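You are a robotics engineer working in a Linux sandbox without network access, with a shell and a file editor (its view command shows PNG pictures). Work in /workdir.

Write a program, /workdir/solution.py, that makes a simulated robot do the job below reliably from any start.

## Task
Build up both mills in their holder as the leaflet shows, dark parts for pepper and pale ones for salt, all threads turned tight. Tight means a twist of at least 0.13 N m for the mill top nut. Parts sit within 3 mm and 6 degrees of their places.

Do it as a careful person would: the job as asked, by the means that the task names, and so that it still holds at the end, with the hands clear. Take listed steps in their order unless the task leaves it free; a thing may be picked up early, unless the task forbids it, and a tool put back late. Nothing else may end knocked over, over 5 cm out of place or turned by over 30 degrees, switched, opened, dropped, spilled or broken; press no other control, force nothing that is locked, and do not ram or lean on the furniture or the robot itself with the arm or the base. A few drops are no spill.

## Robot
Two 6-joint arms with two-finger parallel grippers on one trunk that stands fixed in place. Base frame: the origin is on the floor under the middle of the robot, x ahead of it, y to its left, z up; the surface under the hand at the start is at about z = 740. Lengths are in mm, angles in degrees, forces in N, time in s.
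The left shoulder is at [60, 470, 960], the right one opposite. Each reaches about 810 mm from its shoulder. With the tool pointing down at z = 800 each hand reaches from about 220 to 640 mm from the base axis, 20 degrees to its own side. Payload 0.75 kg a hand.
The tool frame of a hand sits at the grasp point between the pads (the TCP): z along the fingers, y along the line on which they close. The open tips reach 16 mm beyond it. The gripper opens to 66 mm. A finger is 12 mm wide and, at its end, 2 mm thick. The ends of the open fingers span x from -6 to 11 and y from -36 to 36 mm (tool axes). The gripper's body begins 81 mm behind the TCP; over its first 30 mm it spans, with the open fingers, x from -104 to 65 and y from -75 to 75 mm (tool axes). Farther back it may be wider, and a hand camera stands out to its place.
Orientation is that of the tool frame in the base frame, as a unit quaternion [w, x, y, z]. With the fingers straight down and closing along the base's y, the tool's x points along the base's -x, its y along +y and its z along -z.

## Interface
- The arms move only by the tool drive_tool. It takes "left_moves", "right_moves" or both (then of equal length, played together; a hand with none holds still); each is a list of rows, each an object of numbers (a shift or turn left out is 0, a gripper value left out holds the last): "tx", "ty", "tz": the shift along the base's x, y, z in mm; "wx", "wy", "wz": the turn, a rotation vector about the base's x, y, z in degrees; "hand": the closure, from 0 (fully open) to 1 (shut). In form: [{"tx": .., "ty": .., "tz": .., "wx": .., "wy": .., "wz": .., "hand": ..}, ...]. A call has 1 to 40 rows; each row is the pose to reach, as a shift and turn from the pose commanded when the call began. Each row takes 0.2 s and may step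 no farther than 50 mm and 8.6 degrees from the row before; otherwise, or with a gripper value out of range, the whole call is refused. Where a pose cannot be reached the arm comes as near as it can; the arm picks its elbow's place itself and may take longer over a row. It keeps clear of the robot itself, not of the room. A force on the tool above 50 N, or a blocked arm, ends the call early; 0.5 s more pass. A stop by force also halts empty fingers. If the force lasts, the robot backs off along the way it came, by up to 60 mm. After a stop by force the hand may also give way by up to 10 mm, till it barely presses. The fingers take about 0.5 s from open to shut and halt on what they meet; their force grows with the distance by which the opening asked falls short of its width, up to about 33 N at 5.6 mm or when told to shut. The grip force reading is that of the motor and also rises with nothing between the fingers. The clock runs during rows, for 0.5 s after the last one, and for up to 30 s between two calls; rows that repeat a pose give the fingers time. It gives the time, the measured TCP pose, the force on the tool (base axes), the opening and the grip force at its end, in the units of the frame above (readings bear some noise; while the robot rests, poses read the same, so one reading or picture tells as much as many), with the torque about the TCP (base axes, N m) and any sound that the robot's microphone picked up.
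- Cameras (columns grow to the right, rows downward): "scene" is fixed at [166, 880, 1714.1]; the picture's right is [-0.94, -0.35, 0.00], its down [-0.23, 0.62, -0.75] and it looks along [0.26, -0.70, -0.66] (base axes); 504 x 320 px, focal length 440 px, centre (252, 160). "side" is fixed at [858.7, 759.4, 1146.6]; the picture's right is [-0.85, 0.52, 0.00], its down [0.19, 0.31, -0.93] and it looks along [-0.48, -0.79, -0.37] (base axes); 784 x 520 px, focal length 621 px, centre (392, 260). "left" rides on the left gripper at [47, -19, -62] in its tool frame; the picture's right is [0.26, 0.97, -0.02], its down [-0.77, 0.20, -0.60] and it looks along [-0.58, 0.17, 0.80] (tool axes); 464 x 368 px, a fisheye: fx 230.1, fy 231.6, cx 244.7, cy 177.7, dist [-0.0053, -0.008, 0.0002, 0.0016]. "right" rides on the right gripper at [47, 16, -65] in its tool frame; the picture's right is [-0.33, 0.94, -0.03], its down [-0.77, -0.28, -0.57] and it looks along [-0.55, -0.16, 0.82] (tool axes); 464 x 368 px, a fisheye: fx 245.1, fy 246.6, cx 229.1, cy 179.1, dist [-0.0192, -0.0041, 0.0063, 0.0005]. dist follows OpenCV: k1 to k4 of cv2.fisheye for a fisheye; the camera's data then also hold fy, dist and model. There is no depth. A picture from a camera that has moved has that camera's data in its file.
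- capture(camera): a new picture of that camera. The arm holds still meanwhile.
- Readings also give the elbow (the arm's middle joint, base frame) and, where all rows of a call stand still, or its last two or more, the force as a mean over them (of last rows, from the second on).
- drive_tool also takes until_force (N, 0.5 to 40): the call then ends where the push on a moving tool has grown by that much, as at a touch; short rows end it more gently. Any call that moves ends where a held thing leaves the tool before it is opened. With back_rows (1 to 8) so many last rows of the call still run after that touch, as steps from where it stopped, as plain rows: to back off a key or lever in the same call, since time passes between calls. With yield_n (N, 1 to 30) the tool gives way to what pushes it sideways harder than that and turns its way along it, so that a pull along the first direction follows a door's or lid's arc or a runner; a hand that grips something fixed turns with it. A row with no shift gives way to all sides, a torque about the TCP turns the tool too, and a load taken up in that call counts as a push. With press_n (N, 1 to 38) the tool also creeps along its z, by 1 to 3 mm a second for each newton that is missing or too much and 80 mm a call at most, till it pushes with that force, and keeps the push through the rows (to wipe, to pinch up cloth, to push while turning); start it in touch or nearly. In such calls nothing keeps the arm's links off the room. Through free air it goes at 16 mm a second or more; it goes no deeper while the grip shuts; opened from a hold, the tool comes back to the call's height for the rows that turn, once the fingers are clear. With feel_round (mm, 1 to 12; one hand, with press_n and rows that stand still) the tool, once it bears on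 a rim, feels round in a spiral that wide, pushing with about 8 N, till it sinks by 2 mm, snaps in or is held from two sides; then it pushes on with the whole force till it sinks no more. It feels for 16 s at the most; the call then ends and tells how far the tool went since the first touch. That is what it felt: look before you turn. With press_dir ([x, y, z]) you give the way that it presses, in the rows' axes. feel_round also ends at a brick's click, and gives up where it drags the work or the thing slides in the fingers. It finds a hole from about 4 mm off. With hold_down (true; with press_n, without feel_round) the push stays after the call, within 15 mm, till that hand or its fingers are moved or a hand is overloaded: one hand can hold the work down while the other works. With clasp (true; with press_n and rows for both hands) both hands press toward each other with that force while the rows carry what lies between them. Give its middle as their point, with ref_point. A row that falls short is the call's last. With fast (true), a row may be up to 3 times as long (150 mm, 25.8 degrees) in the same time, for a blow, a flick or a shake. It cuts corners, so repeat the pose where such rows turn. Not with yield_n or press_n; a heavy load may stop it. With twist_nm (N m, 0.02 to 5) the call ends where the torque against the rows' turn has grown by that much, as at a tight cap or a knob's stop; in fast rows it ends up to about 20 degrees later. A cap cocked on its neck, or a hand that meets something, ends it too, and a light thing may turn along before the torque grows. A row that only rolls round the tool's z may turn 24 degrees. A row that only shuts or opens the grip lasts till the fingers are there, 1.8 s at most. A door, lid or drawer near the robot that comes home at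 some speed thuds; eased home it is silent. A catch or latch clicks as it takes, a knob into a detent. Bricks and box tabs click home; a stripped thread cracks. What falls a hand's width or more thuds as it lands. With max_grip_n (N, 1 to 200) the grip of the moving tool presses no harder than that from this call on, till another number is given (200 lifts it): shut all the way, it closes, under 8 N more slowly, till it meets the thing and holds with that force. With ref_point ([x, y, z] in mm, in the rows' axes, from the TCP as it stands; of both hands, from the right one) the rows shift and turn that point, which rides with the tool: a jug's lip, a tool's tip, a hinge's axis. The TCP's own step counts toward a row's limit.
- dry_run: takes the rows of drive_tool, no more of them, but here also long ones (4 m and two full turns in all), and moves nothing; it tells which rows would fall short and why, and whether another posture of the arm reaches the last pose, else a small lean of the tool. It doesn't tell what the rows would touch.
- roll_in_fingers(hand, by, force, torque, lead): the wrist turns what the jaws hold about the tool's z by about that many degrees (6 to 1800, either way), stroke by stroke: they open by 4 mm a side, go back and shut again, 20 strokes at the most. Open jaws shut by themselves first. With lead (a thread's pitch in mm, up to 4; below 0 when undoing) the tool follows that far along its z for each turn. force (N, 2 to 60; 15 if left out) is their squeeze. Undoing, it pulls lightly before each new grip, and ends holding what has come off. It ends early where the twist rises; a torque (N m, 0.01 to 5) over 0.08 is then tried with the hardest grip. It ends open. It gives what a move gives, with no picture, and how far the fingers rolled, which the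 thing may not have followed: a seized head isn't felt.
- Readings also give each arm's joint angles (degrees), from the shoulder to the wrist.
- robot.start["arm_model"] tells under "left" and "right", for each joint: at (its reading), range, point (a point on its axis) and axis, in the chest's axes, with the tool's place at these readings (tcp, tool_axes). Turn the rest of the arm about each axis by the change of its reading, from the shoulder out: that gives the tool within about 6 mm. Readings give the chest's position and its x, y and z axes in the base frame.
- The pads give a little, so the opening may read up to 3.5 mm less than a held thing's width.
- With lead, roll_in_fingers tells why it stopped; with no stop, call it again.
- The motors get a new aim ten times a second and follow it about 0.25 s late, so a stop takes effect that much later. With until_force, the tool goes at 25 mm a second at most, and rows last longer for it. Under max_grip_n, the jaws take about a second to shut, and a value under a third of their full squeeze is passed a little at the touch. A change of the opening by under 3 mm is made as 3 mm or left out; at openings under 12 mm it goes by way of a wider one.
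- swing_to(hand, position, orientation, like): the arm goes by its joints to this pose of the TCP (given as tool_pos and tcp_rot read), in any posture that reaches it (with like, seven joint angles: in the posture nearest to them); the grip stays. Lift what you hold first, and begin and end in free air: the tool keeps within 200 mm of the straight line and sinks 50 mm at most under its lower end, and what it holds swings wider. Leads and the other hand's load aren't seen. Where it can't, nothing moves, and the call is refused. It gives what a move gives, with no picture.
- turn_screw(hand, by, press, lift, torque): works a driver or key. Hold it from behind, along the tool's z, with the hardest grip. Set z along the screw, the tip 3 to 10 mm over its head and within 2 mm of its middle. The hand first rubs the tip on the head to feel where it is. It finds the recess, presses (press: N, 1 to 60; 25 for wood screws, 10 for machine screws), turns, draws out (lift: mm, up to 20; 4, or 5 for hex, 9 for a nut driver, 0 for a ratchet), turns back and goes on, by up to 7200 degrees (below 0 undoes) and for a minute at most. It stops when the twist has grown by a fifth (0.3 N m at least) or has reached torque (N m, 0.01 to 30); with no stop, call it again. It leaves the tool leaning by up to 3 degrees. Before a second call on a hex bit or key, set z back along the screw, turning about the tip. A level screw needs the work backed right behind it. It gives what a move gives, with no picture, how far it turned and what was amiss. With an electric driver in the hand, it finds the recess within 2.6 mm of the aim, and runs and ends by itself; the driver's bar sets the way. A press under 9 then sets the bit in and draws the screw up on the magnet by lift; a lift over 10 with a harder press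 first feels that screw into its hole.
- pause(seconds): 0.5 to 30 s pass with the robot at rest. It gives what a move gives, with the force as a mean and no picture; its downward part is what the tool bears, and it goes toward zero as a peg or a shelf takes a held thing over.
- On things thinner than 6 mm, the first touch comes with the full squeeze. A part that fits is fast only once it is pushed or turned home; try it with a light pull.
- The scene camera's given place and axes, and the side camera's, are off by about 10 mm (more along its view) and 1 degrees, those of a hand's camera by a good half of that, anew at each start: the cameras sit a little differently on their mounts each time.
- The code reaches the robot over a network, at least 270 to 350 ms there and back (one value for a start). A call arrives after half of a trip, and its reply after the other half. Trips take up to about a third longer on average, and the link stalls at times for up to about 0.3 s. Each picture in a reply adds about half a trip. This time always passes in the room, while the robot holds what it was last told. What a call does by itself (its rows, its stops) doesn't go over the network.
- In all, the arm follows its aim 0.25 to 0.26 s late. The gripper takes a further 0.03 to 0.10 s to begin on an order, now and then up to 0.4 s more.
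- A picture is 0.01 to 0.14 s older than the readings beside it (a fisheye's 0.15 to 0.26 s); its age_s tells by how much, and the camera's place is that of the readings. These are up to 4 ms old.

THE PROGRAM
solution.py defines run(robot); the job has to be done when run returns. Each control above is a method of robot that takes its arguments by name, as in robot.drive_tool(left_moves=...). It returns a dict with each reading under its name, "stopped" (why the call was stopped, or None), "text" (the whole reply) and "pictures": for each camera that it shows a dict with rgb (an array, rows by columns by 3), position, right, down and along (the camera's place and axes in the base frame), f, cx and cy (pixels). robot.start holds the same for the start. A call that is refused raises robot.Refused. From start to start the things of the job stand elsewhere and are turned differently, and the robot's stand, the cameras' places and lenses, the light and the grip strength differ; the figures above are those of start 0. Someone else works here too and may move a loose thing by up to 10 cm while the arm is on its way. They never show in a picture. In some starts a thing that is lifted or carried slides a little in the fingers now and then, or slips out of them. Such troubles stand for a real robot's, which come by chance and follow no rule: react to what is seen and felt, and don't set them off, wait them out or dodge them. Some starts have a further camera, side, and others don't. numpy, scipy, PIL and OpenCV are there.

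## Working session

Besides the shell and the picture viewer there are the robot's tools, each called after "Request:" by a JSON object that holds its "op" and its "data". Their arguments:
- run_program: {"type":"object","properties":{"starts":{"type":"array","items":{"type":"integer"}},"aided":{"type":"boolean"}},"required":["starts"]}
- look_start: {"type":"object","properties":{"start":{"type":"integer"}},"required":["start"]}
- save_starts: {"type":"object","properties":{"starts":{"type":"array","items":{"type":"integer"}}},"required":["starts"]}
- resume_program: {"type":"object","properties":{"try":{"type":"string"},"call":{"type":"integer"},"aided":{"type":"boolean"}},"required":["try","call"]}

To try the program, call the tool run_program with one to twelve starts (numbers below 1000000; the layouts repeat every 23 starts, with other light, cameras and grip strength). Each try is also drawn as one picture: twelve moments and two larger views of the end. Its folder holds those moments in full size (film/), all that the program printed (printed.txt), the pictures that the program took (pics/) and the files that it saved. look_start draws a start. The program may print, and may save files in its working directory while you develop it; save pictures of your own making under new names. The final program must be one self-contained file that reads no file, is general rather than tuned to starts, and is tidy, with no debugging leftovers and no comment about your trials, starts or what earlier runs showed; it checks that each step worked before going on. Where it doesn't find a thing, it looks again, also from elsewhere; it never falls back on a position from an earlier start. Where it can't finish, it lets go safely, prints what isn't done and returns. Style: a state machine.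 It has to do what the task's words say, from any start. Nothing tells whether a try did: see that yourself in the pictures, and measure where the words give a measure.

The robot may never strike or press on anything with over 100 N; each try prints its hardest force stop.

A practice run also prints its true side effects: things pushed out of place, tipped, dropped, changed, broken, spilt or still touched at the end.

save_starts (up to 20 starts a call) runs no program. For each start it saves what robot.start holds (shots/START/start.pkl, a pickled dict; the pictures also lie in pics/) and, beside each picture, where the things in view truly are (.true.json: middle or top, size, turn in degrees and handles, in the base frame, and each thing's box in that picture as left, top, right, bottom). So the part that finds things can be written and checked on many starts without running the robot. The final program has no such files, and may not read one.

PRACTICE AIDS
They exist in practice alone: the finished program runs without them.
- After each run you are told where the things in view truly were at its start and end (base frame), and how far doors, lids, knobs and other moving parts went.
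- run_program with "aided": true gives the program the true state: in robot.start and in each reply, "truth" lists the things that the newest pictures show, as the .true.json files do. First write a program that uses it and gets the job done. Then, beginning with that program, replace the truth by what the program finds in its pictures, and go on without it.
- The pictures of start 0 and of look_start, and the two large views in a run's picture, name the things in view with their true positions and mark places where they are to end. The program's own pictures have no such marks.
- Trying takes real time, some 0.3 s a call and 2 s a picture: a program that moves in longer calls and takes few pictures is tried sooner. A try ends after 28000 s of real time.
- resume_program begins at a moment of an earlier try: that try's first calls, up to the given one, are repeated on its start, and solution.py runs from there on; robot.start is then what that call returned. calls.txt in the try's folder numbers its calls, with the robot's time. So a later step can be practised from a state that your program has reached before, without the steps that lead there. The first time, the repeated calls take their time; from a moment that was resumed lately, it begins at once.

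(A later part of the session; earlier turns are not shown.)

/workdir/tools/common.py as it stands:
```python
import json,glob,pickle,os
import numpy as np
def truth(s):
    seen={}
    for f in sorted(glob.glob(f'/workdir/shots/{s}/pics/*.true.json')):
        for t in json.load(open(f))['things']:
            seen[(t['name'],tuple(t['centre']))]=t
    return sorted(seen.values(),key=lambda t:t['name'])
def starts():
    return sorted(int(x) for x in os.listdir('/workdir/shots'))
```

View /workdir/view/layouts.png

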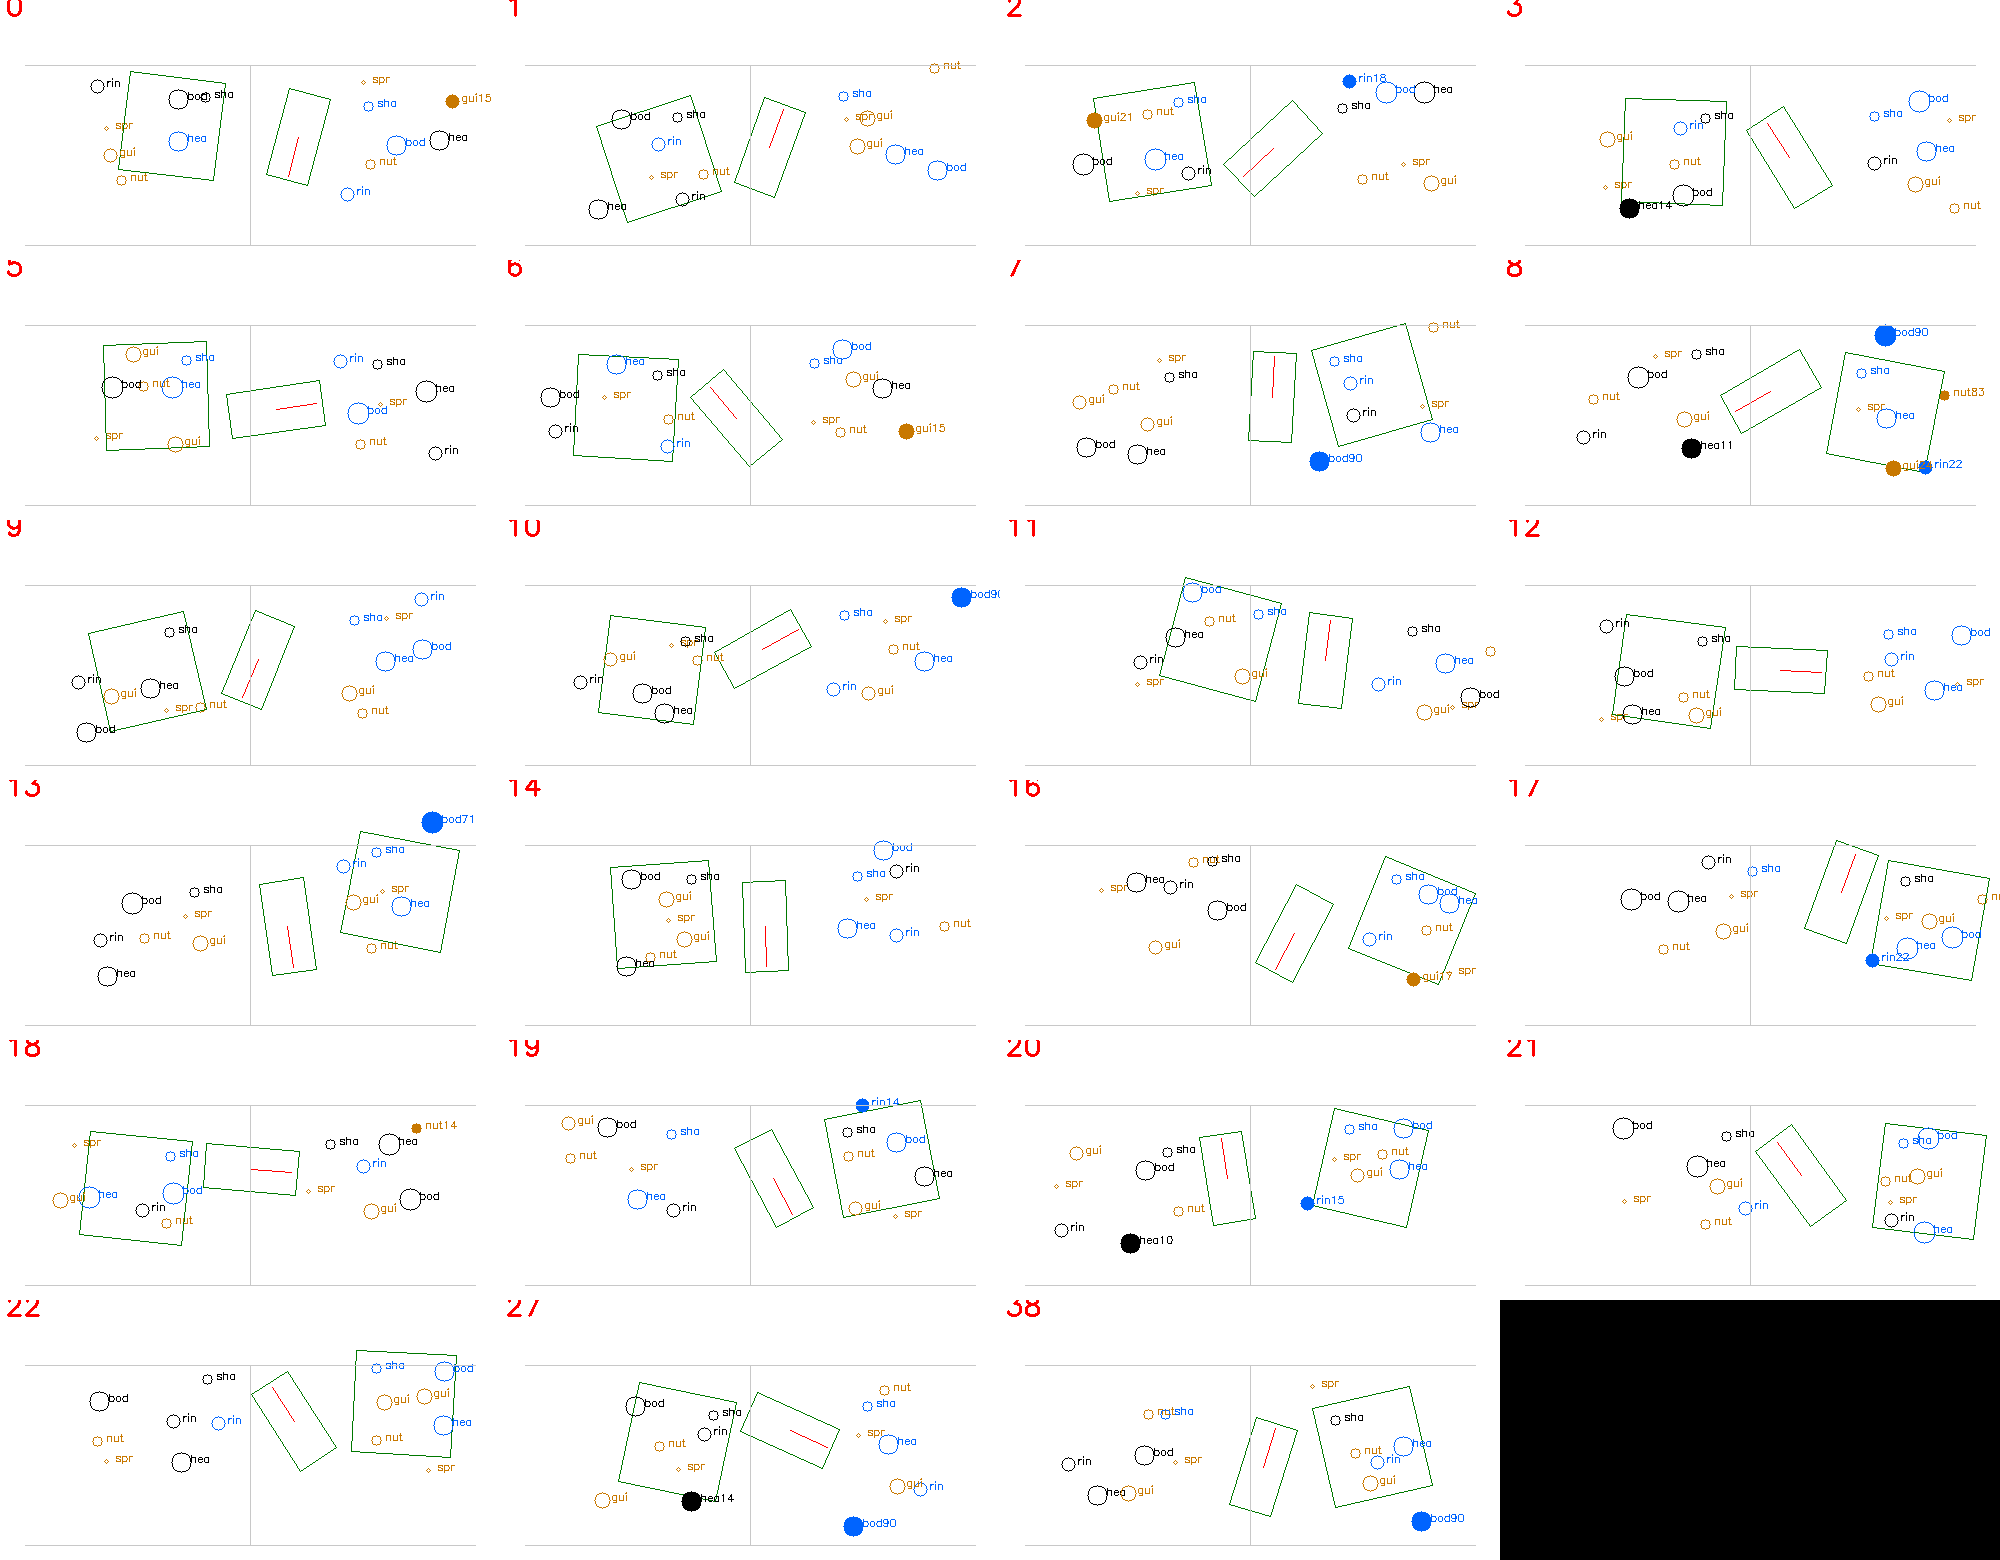

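```bash
cd /workdir; python3 - <<'E'
import sys; sys.path.insert(0,'tools')
from common import *
import cv2
S=[7,8,10,13,27,38]
ims=[cv2.imread(f'shots/{s}/pics/000_side.png') for s in S]
cv2.imwrite('view/a.png',np.vstack([np.hstack(ims[i:i+2]) for i in range(0,6,2)]))
for s in S:
    for t in truth(s):
        if t['tilt']>40: print(s,t)
print([ (s,os.path.exists(f'shots/{s}/pics/000_side.png')) for s in starts()])
E
```

```text
7 {'name': 'salt mill body', 'centre': [396.0, -155.0, 763.0], 'size': [48.0, 48.0, 99.0], 'yaw': 49.0, 'tilt': 90, 'foot_top_z': [730.0, 796.0], 'box': [451, 252, 510, 306]}
8 {'name': 'mill top nut', 'centre': [543.0, -433.0, 757.0], 'size': [24.0, 24.0, 18.0], 'yaw': -17.0, 'tilt': 83, 'foot_top_z': [738.0, 775.0], 'box': [390, 217, 398, 225]}
8 {'name': 'salt mill body', 'centre': [676.0, -301.0, 770.0], 'size': [49.0, 49.0, 102.0], 'yaw': -104.0, 'tilt': 90, 'foot_top_z': [738.0, 802.0], 'box': [327, 220, 359, 243]}
10 {'name': 'salt mill body', 'centre': [672.0, -470.0, 764.0], 'size': [47.0, 47.0, 97.0], 'yaw': -171.0, 'tilt': 90, 'foot_top_z': [741.0, 788.0], 'box': [426, 174, 466, 209]}
13 {'name': 'salt mill body', 'centre': [749.0, -406.0, 782.0], 'size': [49.0, 49.0, 103.0], 'yaw': 86.0, 'tilt': 71, 'foot_top_z': [740.0, 823.0], 'box': [273, 238, 321, 273]}
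27 {'name': 'salt mill body', 'centre': [341.0, -231.0, 764.0], 'size': [48.0, 48.0, 100.0], 'yaw': -88.0, 'tilt': 90, 'foot_top_z': [731.0, 797.0], 'box': [456, 232, 519, 268]}
38 {'name': 'salt mill body', 'centre': [353.0, -380.0, 757.0], 'size': [48.0, 48.0, 101.0], 'yaw': 108.0, 'tilt': 90, 'foot_top_z': [730.0, 783.0], 'box': [578, 198, 608, 227]}
[(0, True), (1, True), (2, True), (3, True), (5, True), (6, True), (7, True), (8, True), (9, True), (10, True), (11, True), (12, True), (13, True), (14, True), (16, True), (17, True), (18, True), (19, True), (20, True), (21, True), (22, True), (23, True), (24, True), (25, True), (26, True), (27, True), (28, True), (38, True)]
```

View /workdir/view/a.png

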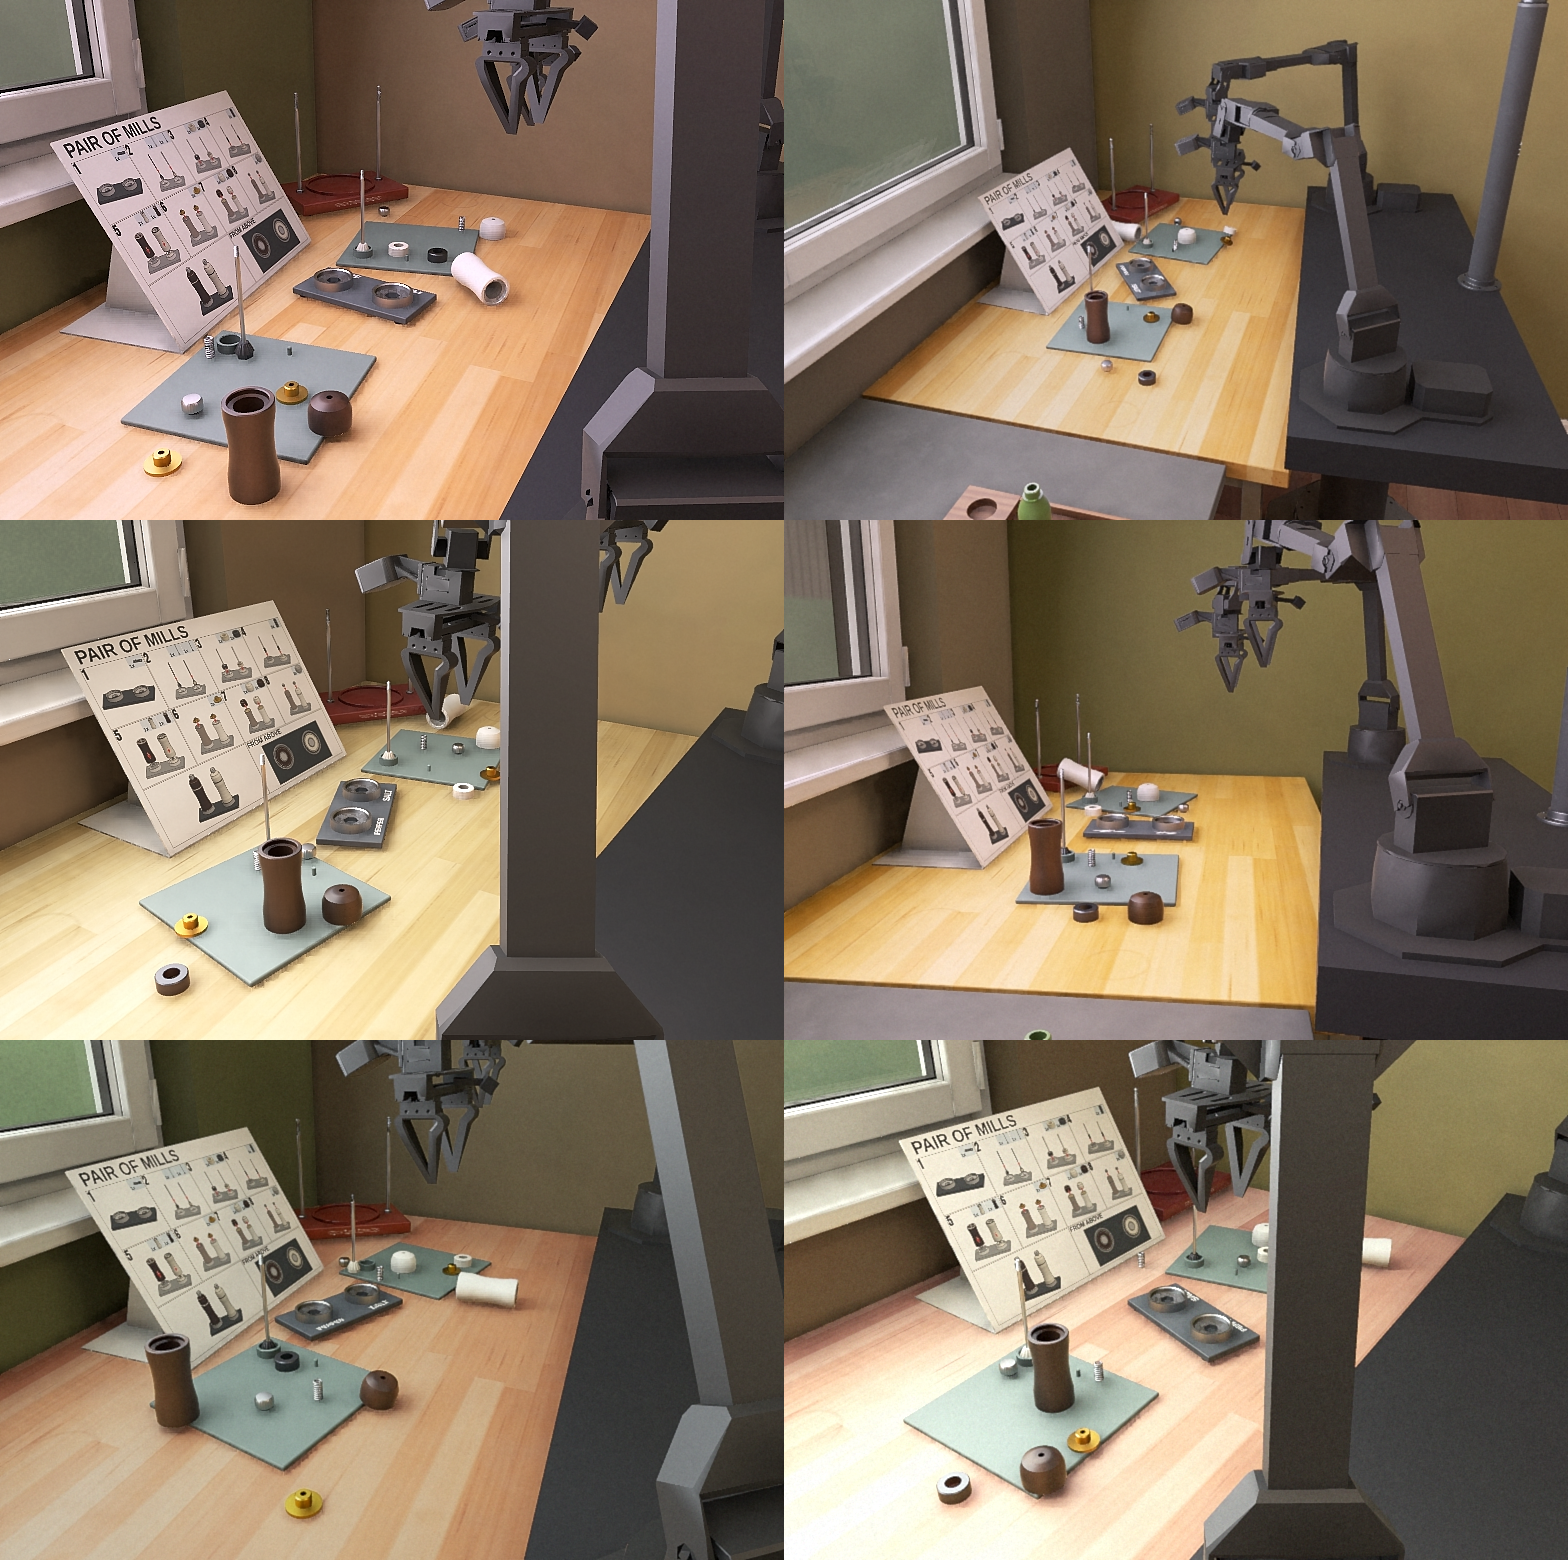

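```bash
cd /workdir; cat > tools/exp_base.py <<'E'
import numpy as np, pickle, time
from scipy.spatial.transform import Rotation as Rot
DOWN=np.diag([-1.,1.,-1.])
def q2R(q): return Rot.from_quat([q[1],q[2],q[3],q[0]]).as_matrix()
def rv(v): return Rot.from_rotvec(np.radians(v)).as_matrix()
class Arm:
    def __init__(s,robot,side):
        s.r=robot; s.side=side; s.last=robot.start
        s.p=np.array(robot.start[side+'_tool_pos'],float); s.R=q2R(robot.start[side+'_tcp_rot'])
    def pos(s): return np.array(s.last[s.side+'_tool_pos'])
    def rot(s): return q2R(s.last[s.side+'_tcp_rot'])
    def move(s,p=None,R=None,hand=None,step=35,astep=8,hold=1,**kw):
        p=s.p if p is None else np.array(p,float); R=s.R if R is None else R
        d=p-s.p; w=np.degrees(Rot.from_matrix(R@s.R.T).as_rotvec())
        n=max(1,int(np.ceil(max(np.linalg.norm(d)/step,np.linalg.norm(w)/astep))))
        rows=[]
        for i in list(range(1,n+1))+[n]*hold:
            row=dict(zip(('tx','ty','tz','wx','wy','wz'),map(float,np.r_[d,w]*i/n)))
            if hand is not None: row['hand']=hand
            rows.append(row)
        s.last=s.r.drive_tool(**{s.side+'_moves':rows},**kw)
        s.p=p; s.R=R
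        return s.last
    def show(s,tag=''):
        l=s.last;k=s.side
        print(tag,'t',l['time_s'],'cmd',s.p.round(1),'err',(s.pos()-s.p).round(1),np.degrees(Rot.from_matrix(s.rot()@s.R.T).as_rotvec()).round(1),'F',l[k+'_contact_force'],'M',l[k+'_moment'],'gap',l[k+'_finger_gap'],l[k+'_finger_force'],l['stopped'])
E
cat tools/exp_base.py > solution.py; cat >> solution.py <<'E'
def run(robot):
    print(dir(robot))
    print(robot.start.get('truth'))
    L=Arm(robot,'left'); R=Arm(robot,'right')
    r=L.move([340,250,1000],DOWN); print({k:v for k,v in r.items() if k!='pictures'}, list(r['pictures']))
    # leaflet
    for p,w in [([560,-50,950],[0,-25,0]),([620,-110,950],[0,-25,0]),([620,-40,950],[0,-25,0]),([620,30,950],[0,-25,0]),([620,-110,880],[0,-25,0]),([620,-20,880],[0,-25,0])]:
        R.move(p,rv(w)@DOWN,hold=2); R.show()
        c=robot.capture(camera='right')
    print({k:v for k,v in c.items() if k!='pictures'}, {k:v for k,v in c['pictures']['right'].items() if k!='rgb'})
    for p,w in [([540,-108,860],[0,25,0]),([580,-120,810],[0,20,0]),([500,-95,810],[0,20,0]),([500,-95,795],[0,0,0]),([500,-108,930],[0,0,0]),([521,-325,900],[0,20,0]),([521,-325,880],[0,0,0]),([521,-421,900],[0,0,0]),([532,-421,820],[0,10,0]),([532,-421,900],[0,0,0]),([413,-216,900],[0,0,0]),([413,-216,790],[0,0,0]),([430,-216,790],[0,20,0])]:
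        R.move(p,rv(w)@DOWN,hold=2); R.show()
        c=robot.capture(camera='right')
    robot.capture(camera='side')
E
```

```text
(no output)
```

Request:
{"op": "run_program", "data": {"starts": [0], "aided": true}}

```text
start 0: the program ran to its end; ended at 50 s after 40 calls; force stops 0; side effects: the hand isn't clear of mills body salt; picture: runs/004_start0/film.png
truly, at the start (base frame, mm): mill holder middle [540.0, -108.0, 754.0], turned 165.0 degrees; pepper grinder shaft middle [628.0, 99.0, 821.0], turned -120.0 degrees; pepper grinder ring middle [652.0, 339.0, 747.0], turned 70.0 degrees; mill spring middle [560.0, 320.0, 753.0], turned -175.0 degrees; pepper mill body middle [623.0, 160.0, 796.0], turned 171.0 degrees; shaft guide middle [498.0, 309.0, 748.0], turned -5.0 degrees; pepper mill head middle [532.0, -421.0, 764.0], turned 67.0 degrees; salt grinder shaft middle [608.0, -264.0, 821.0], turned -167.0 degrees; salt grinder ring middle [413.0, -216.0, 747.0], turned -140.0 degrees; mill spring middle [661.0, -253.0, 753.0], turned 31.0 degrees; salt mill body middle [521.0, -325.0, 796.0], turned 31.0 degrees; shaft guide middle [620.0, -449.0, 752.0], turned 134.0 degrees; salt mill head middle [531.0, 159.0, 764.0], turned 104.0 degrees; mill top nut middle [443.0, 285.0, 749.0], turned 145.0 degrees; mill top nut middle [480.0, -268.0, 756.0], turned -58.0 degrees; parts board middle [564.0, 173.0, 750.0], turned -97.0 degrees
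truly, at the end (base frame, mm): mill holder middle [540.0, -108.0, 754.0], turned 165.0 degrees; pepper grinder shaft middle [628.0, 99.0, 821.0], turned -120.0 degrees; pepper grinder ring middle [652.0, 339.0, 747.0], turned 70.0 degrees; mill spring middle [560.0, 320.0, 753.0], turned -175.0 degrees; pepper mill body middle [623.0, 160.0, 796.0], turned 171.0 degrees; shaft guide middle [498.0, 309.0, 748.0], turned -5.0 degrees; pepper mill head middle [532.0, -421.0, 764.0], turned 67.0 degrees; salt grinder shaft middle [608.0, -264.0, 821.0], turned -167.0 degrees; salt grinder ring middle [413.0, -216.0, 747.0], turned -140.0 degrees; mill spring middle [661.0, -253.0, 753.0], turned 31.0 degrees; salt mill body middle [521.0, -325.0, 796.0], turned 31.0 degrees; shaft guide middle [620.0, -449.0, 752.0], turned 134.0 degrees; salt mill head middle [531.0, 159.0, 764.0], turned 104.0 degrees; mill top nut middle [443.0, 285.0, 749.0], turned 145.0 degrees; mill top nut middle [480.0, -268.0, 756.0], turned -58.0 degrees; parts board middle [539.0, -334.0, 750.0], turned -86.0 degrees
 'centre': [443.0, 285.0, 749.0], 'size': [23.0, 23.0, 17.0], 'yaw': 145.0, 'tilt': 0, 'foot_top_z': [740.0, 757.0]}, {'name': 'mill top nut', 'centre': [480.0, -268.0, 756.0], 'size': [23.0, 23.0, 17.0], 'yaw': -58.0, 'tilt': 0, 'foot_top_z': [747.0, 765.0]}, {'name': 'mill leaflet', 'centre': [802.0, -54.0, 873.0], 'size': [420.0, 193.0, 265.0], 'yaw': -95.0, 'tilt': 0, 'foot_top_z': [740.0, 1005.0]}]} {'position': array([ 511.5, -128.8,  918.9]), 'right': array([0.2759, 0.9466, 0.1666]), 'down': array([ 0.4802, -0.2859,  0.8293]), 'along': array([ 0.8326, -0.1488, -0.5334]), 'f': 245.1, 'cx': 229.1, 'cy': 179.1, 'fy': 246.6, 'dist': array([-0.0192, -0.0041,  0.0063,  0.0005]),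 'model': 'fisheye', 'age_s': 0.193}
 t 18.5 cmd [ 540. -108.  860.] err [ -34.9 -127.     0.8] [-0.   1.1 -0.6] F [-21.3, -10.4, -0.6] M [-0.02, -0.32, -0.05] gap 65.9 0.1 None
 t 20.8 cmd [ 580. -120.  810.] err [ -35.7 -126.2   -0.5] [ 0.6  1.5 -0.6] F [-21.6, -8.8, 0.7] M [0.2, -0.21, -0.07] gap 65.9 0.2 None
 t 23.2 cmd [500. -95. 810.] err [ -38.6 -126.9  -10.7] [-0.1  2.4  0. ] F [18.5, 9.1, -4.9] M [-0.19, 0.19, 0.09] gap 65.9 0.1 None
 t 25.7 cmd [500. -95. 795.] err [ -37.6 -128.1   -9.1] [0.3 2.2 0.2] F [13.6, 8.3, -6.0] M [-0.07, 0.32, -0.05] gap 65.9 0.0 None
 t 28.3 cmd [ 500. -108.  930.] err [ -37.9 -125.3  -12.2] [-0.2  2.7 -0.3] F [0.1, 0.6, -6.4] M [0.23, -0.25, -0.07] gap 65.9 0.0 None
 t 31.5 cmd [ 521. -325.  900.] err [ -36.7 -126.     2. ] [ 1.   1.3 -0.9] F [-9.6, -0.9, 0.9] M [0.09, 0.1, -0.01] gap 65.9 0.0 None
 t 33.9 cmd [ 521. -325.  880.] err [ -36.6 -125.5   -5.6] [ 1.1  2.3 -0.2] F [14.6, 0.5, -2.2] M [0.09, 0.29, -0.03] gap 65.9 0.1 None
 t 36.3 cmd [ 521. -421.  900.] err [ -38.9 -122.8   -8.6] [ 1.7  2.5 -0.1] F [-0.2, -0.3, -6.6] M [0.02, -0.32, -0.07] gap 65.9 0.1 None
 t 38.7 cmd [ 532. -421.  820.] err [ -37.8 -122.8    2.2] [ 1.1  1.3 -0.1] F [-12.4, 2.1, 1.3] M [0.04, -0.33, 0.01] gap 65.9 0.0 None
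 t 41.0 cmd [ 532. -421.  900.] err [ -35.8 -123.3   -6.1] [ 1.3  2.2 -0.2] F [15.3, -2.2, -1.8] M [-0.12, 0.09, 0.05] gap 65.9 0.1 None
 t 44.3 cmd [ 413. -216.  900.] err [-3.410e+01 -1.267e+02 -1.000e-01] [0.5 1.8 0.1] F [10.5, 3.4, -0.9] M [-0.16, 0.25, 0.12] gap 65.9 0.1 None
 t 46.9 cmd [ 413. -216.  790.] err [ -34.5 -124.     6.6] [ 0.9  0.6 -0.1] F [1.8, 1.1, 4.0] M [-0.17, 0.24, 0.1] gap 65.9 0.0 None
 t 49.3 cmd [ 430. -216.  790.] err [ -38.8 -124.4    4. ] [ 0.6  0.7 -0.1] F [-10.6, -3.3, 2.4] M [0.02, -0.32, 0.02] gap 65.9 0.0 None
```

```bash
cd /workdir; ls runs/004_start0 runs/004_start0/pics | head -80; cut -c1-1800 runs/004_start0/printed.txt | head -14; head -c 3000 runs/004_start0/calls.txt
```

```text
runs/004_start0:
calls.txt
film
film.png
pics
printed.txt
solution.py

runs/004_start0/pics:
000_left.json
000_left.png
000_right.json
000_right.png
000_scene.json
000_scene.png
000_side.json
000_side.png
003_right.json
003_right.png
006_right.json
006_right.png
008_right.json
008_right.png
010_right.json
010_right.png
013_right.json
013_right.png
015_right.json
015_right.png
018_right.json
018_right.png
020_right.json
020_right.png
022_right.json
022_right.png
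025_right.json
025_right.png
027_right.json
027_right.png
030_right.json
030_right.png
033_right.json
033_right.png
035_right.json
035_right.png
037_right.json
037_right.png
040_right.json
040_right.png
043_right.json
043_right.png
045_right.json
045_right.png
047_right.json
047_right.png
049_side.json
049_side.png
['Refused', '__class__', '__copy__', '__deepcopy__', '__delattr__', '__dict__', '__dir__', '__doc__', '__eq__', '__firstlineno__', '__format__', '__ge__', '__getattr__', '__getattribute__', '__getstate__', '__gt__', '__hash__', '__init__', '__init_subclass__', '__le__', '__lt__', '__module__', '__ne__', '__new__', '__reduce__', '__reduce_ex__', '__repr__', '__setattr__', '__sizeof__', '__static_attributes__', '__str__', '__subclasshook__', '__weakref__', '_answer', '_n', 'start']
[{'name': 'mill holder', 'centre': [540.0, -108.0, 754.0], 'size': [196.0, 93.0, 28.0], 'yaw': 165.0, 'tilt': 0, 'foot_top_z': [740.0, 768.0]}, {'name': 'pepper grinder shaft', 'centre': [628.0, 99.0, 821.0], 'size': [24.0, 23.0, 148.0], 'yaw': -120.0, 'tilt': 0, 'foot_top_z': [747.0, 895.0]}, {'name': 'pepper grinder ring', 'centre': [652.0, 339.0, 747.0], 'size': [32.0, 32.0, 15.0], 'yaw': 70.0, 'tilt': 0, 'foot_top_z': [740.0, 755.0]}, {'name': 'mill spring', 'centre': [560.0, 320.0, 753.0], 'size': [11.0, 11.0, 26.0], 'yaw': -175.0, 'tilt': 0, 'foot_top_z': [740.0, 766.0]}, {'name': 'pepper mill body', 'centre': [623.0, 160.0, 796.0], 'size': [47.0, 47.0, 98.0], 'yaw': 171.0, 'tilt': 0, 'foot_top_z': [747.0, 845.0]}, {'name': 'shaft guide', 'centre': [498.0, 309.0, 748.0], 'size': [35.0, 35.0, 16.0], 'yaw': -5.0, 'tilt': 0, 'foot_top_z': [740.0, 756.0]}, {'name': 'pepper mill head', 'centre': [532.0, -421.0, 764.0], 'size': [46.0, 46.0, 34.0], 'yaw': 67.0, 'tilt': 0, 'foot_top_z':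 [747.0, 781.0]}, {'name': 'salt grinder shaft', 'centre': [608.0, -264.0, 821.0], 'size': [24.0, 23.0, 148.0], 'yaw': -167.0, 'tilt': 0, 'foot_top_z': [747.0, 895.0]}, {'name': 'salt grinder ring', 'centre': [413.0, -216.0, 747.0], 'size': [32.0, 32.0, 15.0], 'yaw': -140.0, 'tilt': 0, 'foot_top_z': [740.0, 755.0]}, {'name': 'mill spring', 'centre': [661.0, -253.0, 753.0], 'size': [11.0, 11.0, 26.0], 'yaw': 31.0, 'tilt': 0, 'foot_top_z': [740.0, 766.0]}, {'name': 'salt mill body', 'centre': [521.0, -325.0, 796.0], 'size': [47.0, 47.0, 98.0], 'yaw': 31.0, 'tilt': 0, 'foot_top_z': [747.0, 845.0]}, {'name': 'shaft guide', 'centre': [620.0, -449.0, 752.0], 'size': [35.0, 35.0, 16.0], 'yaw': 134.0, 'tilt': 15, 'foot_top_z': [738.0, 766.0]}, {'name': 'salt mill head', 'centre': [531.0, 159.0, 764
{'stopped': None, 'text': "time_s: 1.9\nleft_tool_pos: [340.3, 247.4, 1000.2]\nleft_tcp_rot: [-0.004, -0.001, 1.0, 0.001]\nleft_contact_force: [9.8, -8.0, 1.5]\nleft_moment: [0.16, 0.22, 0.03]\nleft_finger_gap: 65.9\nleft_finger_force: 0.0\nleft_joint angles: [38.3, 1.1, 0.0, 100.2, 0.2, 79.1, 38.4]\nleft_elbow: [111.1, 430.0, 1258.8]\nright_tool_pos: [320.2, -147.4, 1024.0]\nright_tcp_rot: [-0.004, -0.003, 1.0, -0.006]\nright_contact_force: [1.1, 1.7, 0.7]\nright_moment: [-0.03, 0.09, 0.0]\nright_finger_gap: 65.9\nright_finger_force: 0.2\nright_joint angles: [51.1, 11.4, 0.0, 82.1, 0.0, 87.3, 50.8]\nright_elbow: [134.1, -378.1, 1242.2]\nleft joints allow a turn about the tool's z of: [210.0, -130.0]\nchest position: [0.0, 0.0, 960.0]\nchest axes: [[1.0, 0.0, 0.0], [0.0, 1.0, 0.0], [0.0, 0.0, 1.0]]", 'time_s': 1.9, 'left_tool_pos': [340.3, 247.4, 1000.2], 'left_tcp_rot': [-0.004, -0.001, 1.0, 0.001], 'left_contact_force': [9.8, -8.0, 1.5], 'left_moment': [0.16, 0.22, 0.03], 'left_finger_gap':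 65.9, 'left_finger_force': 0.0, 'left_joint angles': [38.3, 1.1, 0.0, 100.2, 0.2, 79.1, 38.4], 'left_elbow': [111.1, 430.0, 1258.8], 'right_tool_pos': [320.2, -147.4, 1024.0], 'right_tcp_rot': [-0.004, -0.003, 1.0, -0.006], 'right_contact_force': [1.1, 1.7, 0.7], 'right_moment': [-0.03, 0.09, 0.0], 'right_finger_gap': 65.9, 'right_finger_force': 0.2, 'right_joint angles': [51.1, 11.4, 0.0, 82.1, 0.0, 87.3, 50.8], 'right_elbow': [134.1, -378.1, 1242.2], "left joints allow a turn about the tool's z of": [210.0, -130.0], 'chest position': [0.0, 0.0, 960.0], 'chest axes': [[1.0, 0.0, 0.0], [0.0, 1.0, 0.0], [0.0, 0.0, 1.0]], 'truth': [{'name': 'mill holder', 'centre': [540.0, -108.0, 754.0], 'size': [196.0, 93.0, 28.0], 'yaw': 165.0, 'tilt': 0, 'foot_top_z': [740.0, 768.0]}, {'name': 'p
 t 4.6 cmd [560. -50. 950.] err [-13.9  -4.3  -1.2] [0.3 1.6 0.3] F [-4.1, -4.2, 1.0] M [0.05, 0.15, 0.02] gap 65.9 0.1 None
 t 6.8 cmd [ 620. -110.  950.] err [-33.4  11.8 -16.3] [-0.5  2.3  0.1] F [5.7, 4.8, -2.4] M [-0.19, 0.11, -0.1] gap 65.9 0.1 None
 t 8.4 cmd [620. -40. 950.] err [-33.7 -57.8 -16.3] [-0.5  2.3  0.1] F [-1.1, -1.2, -3.6] M [0.01, -0.17, 0.01] gap 65.9 0.1 None
 t 10.1 cmd [620.  30. 950.] err [ -34.4 -125.5  -10.4] [-0.   1.8  0.2] F [-5.3, -4.2, -3.0] M [0.17, -0.27, 0.06] gap 65.9 0.0 None
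 t 13.0 cmd [ 620. -110.  880.] err [ -36.  -126.4  -13.6] [-0.   2.4  0.1] F [16.9, 8.9, -3.1] M [-0.25, 0.22, -0.05] gap 65.9 0.1 None
 t 15.4 cmd [620. -20. 880.] err [ -38.8 -124.    -2.1] [0.5 1.5 0.7] F [-14.8, -12.0, 0.4] M [0.28, -0.12, 0.09] gap 65.9 0.1 None
{'stopped': None, 'text': 'taken', 'taken': '', 'truth': [{'name': 'mill holder', 'centre': [540.0, -108.0, 754.0], 'size': [196.0, 93.0, 28.0], 'yaw': 165.0, 'tilt': 0, 'foot_top_z': [740.0, 768.0]}, {'name': 'pepper grinder shaft', 'centre': [628.0, 99.0, 821.0], 'size': [24.0, 23.0, 148.0], 'yaw': -120.0, 'tilt': 0, 'foot_top_z': [747.0, 895.0]}, {'name': 'pepper grinder ring', 'centre': [652.0, 339.0, 747.0], 'size': [32.0, 32.0, 15.0], 'yaw': 70.0, 'tilt': 0, 'foot_top_z': [740.0, 755.0]}, {'name': 'mill spring', 'centre': [560.0, 320.0, 753.0], 'size': [11.0, 11.0, 26.0], 'yaw': -175.0, 'tilt': 0, 'foot_top_z': [740.0, 766.0]}, {'name': 'pepper mill body', 'centre': [623.0, 160.0, 796.0], 'size': [47.0, 47.0, 98.0], 'yaw': 171.0, 'tilt': 0, 'foot_top_z': [747.0, 845.0]}, {'name': 'shaft guide', 'centre': [498.0, 309.0, 748.0], 'size': [35.0, 35.0, 16.0], 'yaw': -5.0, 'tilt': 0, 'foot_top_z': [740.0, 756.0]}, {'name': 'pepper mill head', 'centre': [532.0, -421.0, 764.0], 'size': [46.0, 46.0, 34.0], 'yaw': 67.0, 'tilt': 0, 'foot_top_z': [747.0, 781.0]}, {'name': 'salt grinder shaft', 'centre': [608.0, -264.0, 821.0], 'size': [24.0, 23.0, 148.0], 'yaw': -167.0, 'tilt': 0, 'foot_top_z': [747.0, 895.0]}, {'name': 'salt grinder ring', 'centre': [413.0, -216.0, 747.0], 'size': [32.0, 32.0, 15.0], 'yaw': -140.0, 'tilt': 0, 'foot_top_z': [740.0, 755.0]}, {'name': 'mill spring', 'centre': [661.0, -253.0, 753.0], 'size': [11.0, 11.0, 26.0], 'yaw': 31.0, 'tilt': 0, 'foot_top_z': [740.0, 766.0]}, {'name': 'salt mill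 body', 'centre': [521.0, -325.0, 796.0], 'size': [47.0, 47.0, 98.0], 'yaw': 31.0, 'tilt': 0, 'foot_top_z': [747.0, 845.0]}, {'name': 'shaft guide', 'centre': [620.0, -449.0, 752.0], 'size': [35.0, 35.0, 16.0], 'yaw': 134.0, 'tilt': 15, 'foot_top_z': [738.0, 766.0]}
 t 18.5 cmd [ 540. -108.  860.] err [ -34.9 -127.     0.8] [-0.   1.1 -0.6] F [-21.3, -10.4, -0.6] M [-0.02, -0.32, -0.05] gap 65.9 0.1 None
 t 20.8 cmd [ 580. -120.  810.] err [ -35.7 -126.2   -0.5] [ 0.6  1.5 -0.6] F [-21.6, -8.8, 0.7] M [0.2, -0.21, -0.07] gap 65.9 0.2 None
 t 23.2 cmd [500. -95. 810.] err [ -38.6 -126.9  -10.7] [-0.1  2.4  0. ] F [18.5, 9.1, -4.9] M [-0.19, 0.19, 0.09] gap 65.9 0.1 None
 t 25.7 cmd [500. -95. 795.] err [ -37.6 -128.1   -9.1] [0.3 2.2 0.2] F [13.6, 8.3, -6.0] M [-0.07, 0.32, -0.05] gap 65.9 0.0 None
1 1.9 s drive_tool
2 4.6 s drive_tool
3 5.0 s capture
4 6.8 s drive_tool
5 7.2 s capture
6 8.4 s drive_tool
7 8.8 s capture
8 10.1 s drive_tool
9 10.5 s capture
10 13.0 s drive_tool
11 13.3 s capture
12 15.4 s drive_tool
13 15.7 s capture
14 18.5 s drive_tool
15 18.9 s capture
16 20.8 s drive_tool
17 21.1 s capture
18 23.2 s drive_tool
19 23.6 s capture
20 25.7 s drive_tool
21 26.1 s capture
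22 28.3 s drive_tool
23 28.6 s capture
24 31.5 s drive_tool
25 31.8 s capture
26 33.9 s drive_tool
27 34.3 s capture
28 36.3 s drive_tool
29 36.6 s capture
30 38.7 s drive_tool
31 39.0 s capture
32 41.0 s drive_tool
33 41.4 s capture
34 44.3 s drive_tool
35 44.6 s capture
36 46.9 s drive_tool
37 47.2 s capture
38 49.3 s drive_tool
39 49.6 s capture
40 50.1 s capture
```

View /workdir/runs/004_start0/film.png

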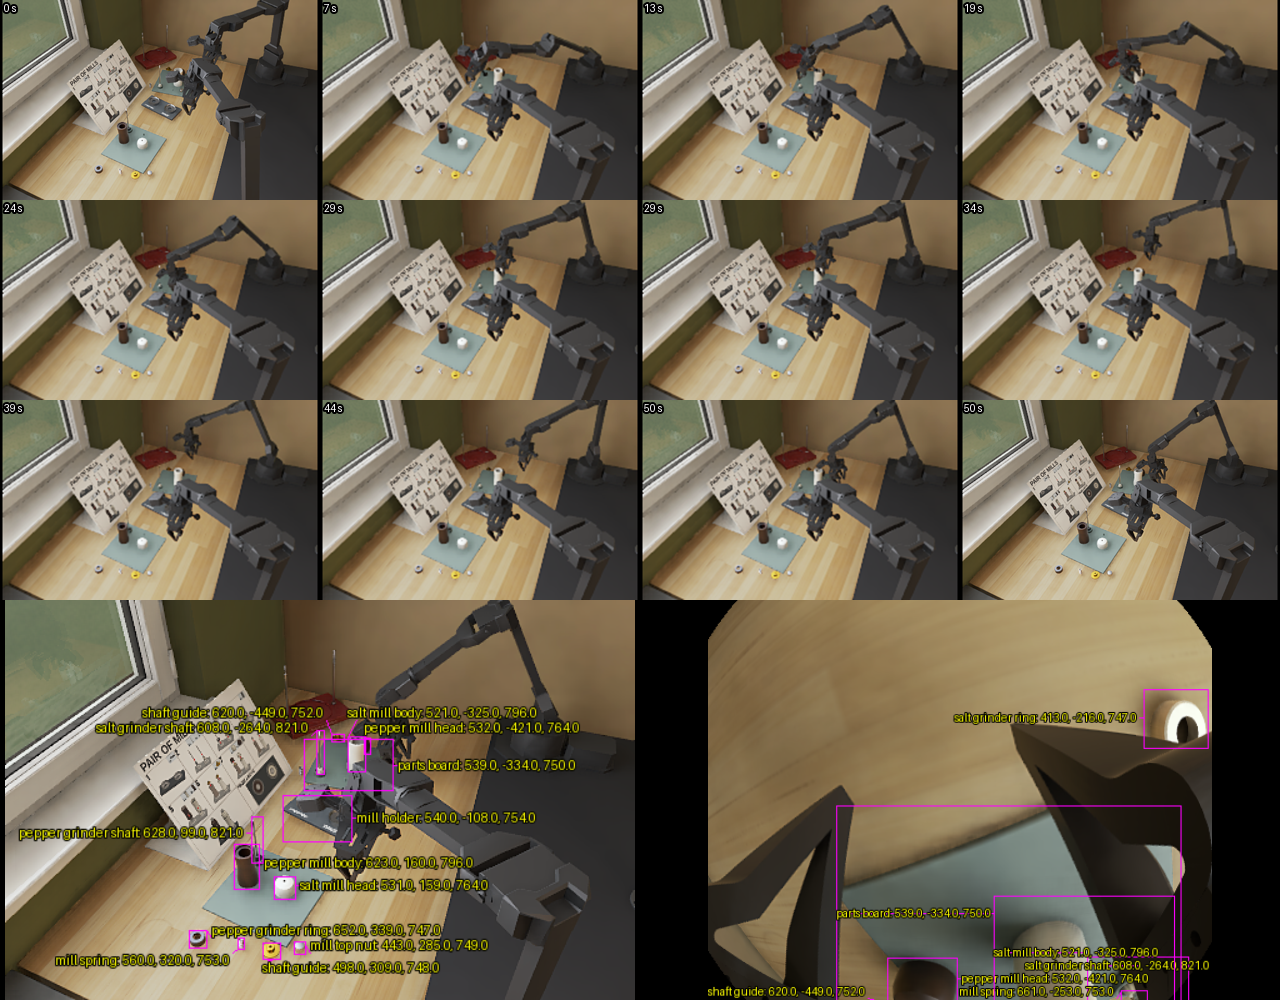

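```bash
cd /workdir; cat > tools/mont.py <<'E'
import sys,cv2,numpy as np,os
# usage: mont.py out cols scale rot files...
out,cols,sc,rot=sys.argv[1],int(sys.argv[2]),float(sys.argv[3]),int(sys.argv[4])
ims=[]
for f in sys.argv[5:]:
    i=cv2.imread(f)
    if rot: i=i[::-1,::-1]
    i=cv2.resize(i,None,fx=sc,fy=sc,interpolation=cv2.INTER_CUBIC if sc>1 else cv2.INTER_AREA)
    cv2.putText(i,os.path.basename(f)[:-4],(4,14),0,0.5,(0,255,255),1)
    ims.append(i)
h=max(i.shape[0] for i in ims); w=max(i.shape[1] for i in ims)
ims=[np.pad(i,((0,h-i.shape[0]),(0,w-i.shape[1]),(0,0))) for i in ims]
while len(ims)%cols: ims.append(ims[0]*0)
cv2.imwrite(out,np.vstack([np.hstack(ims[i:i+cols]) for i in range(0,len(ims),cols)]))
E
python3 tools/mont.py view/a.png 2 2 1 runs/004_start0/pics/{010,015}_right.png
python3 - <<'E'
import cv2
i=cv2.imread('/workdir/shots/10/pics/000_side.png')[70:340,50:360]
cv2.imwrite('/workdir/view/b.png',cv2.resize(i,None,fx=4,fy=4,interpolation=cv2.INTER_CUBIC))
E
```

```text
(no output)
```

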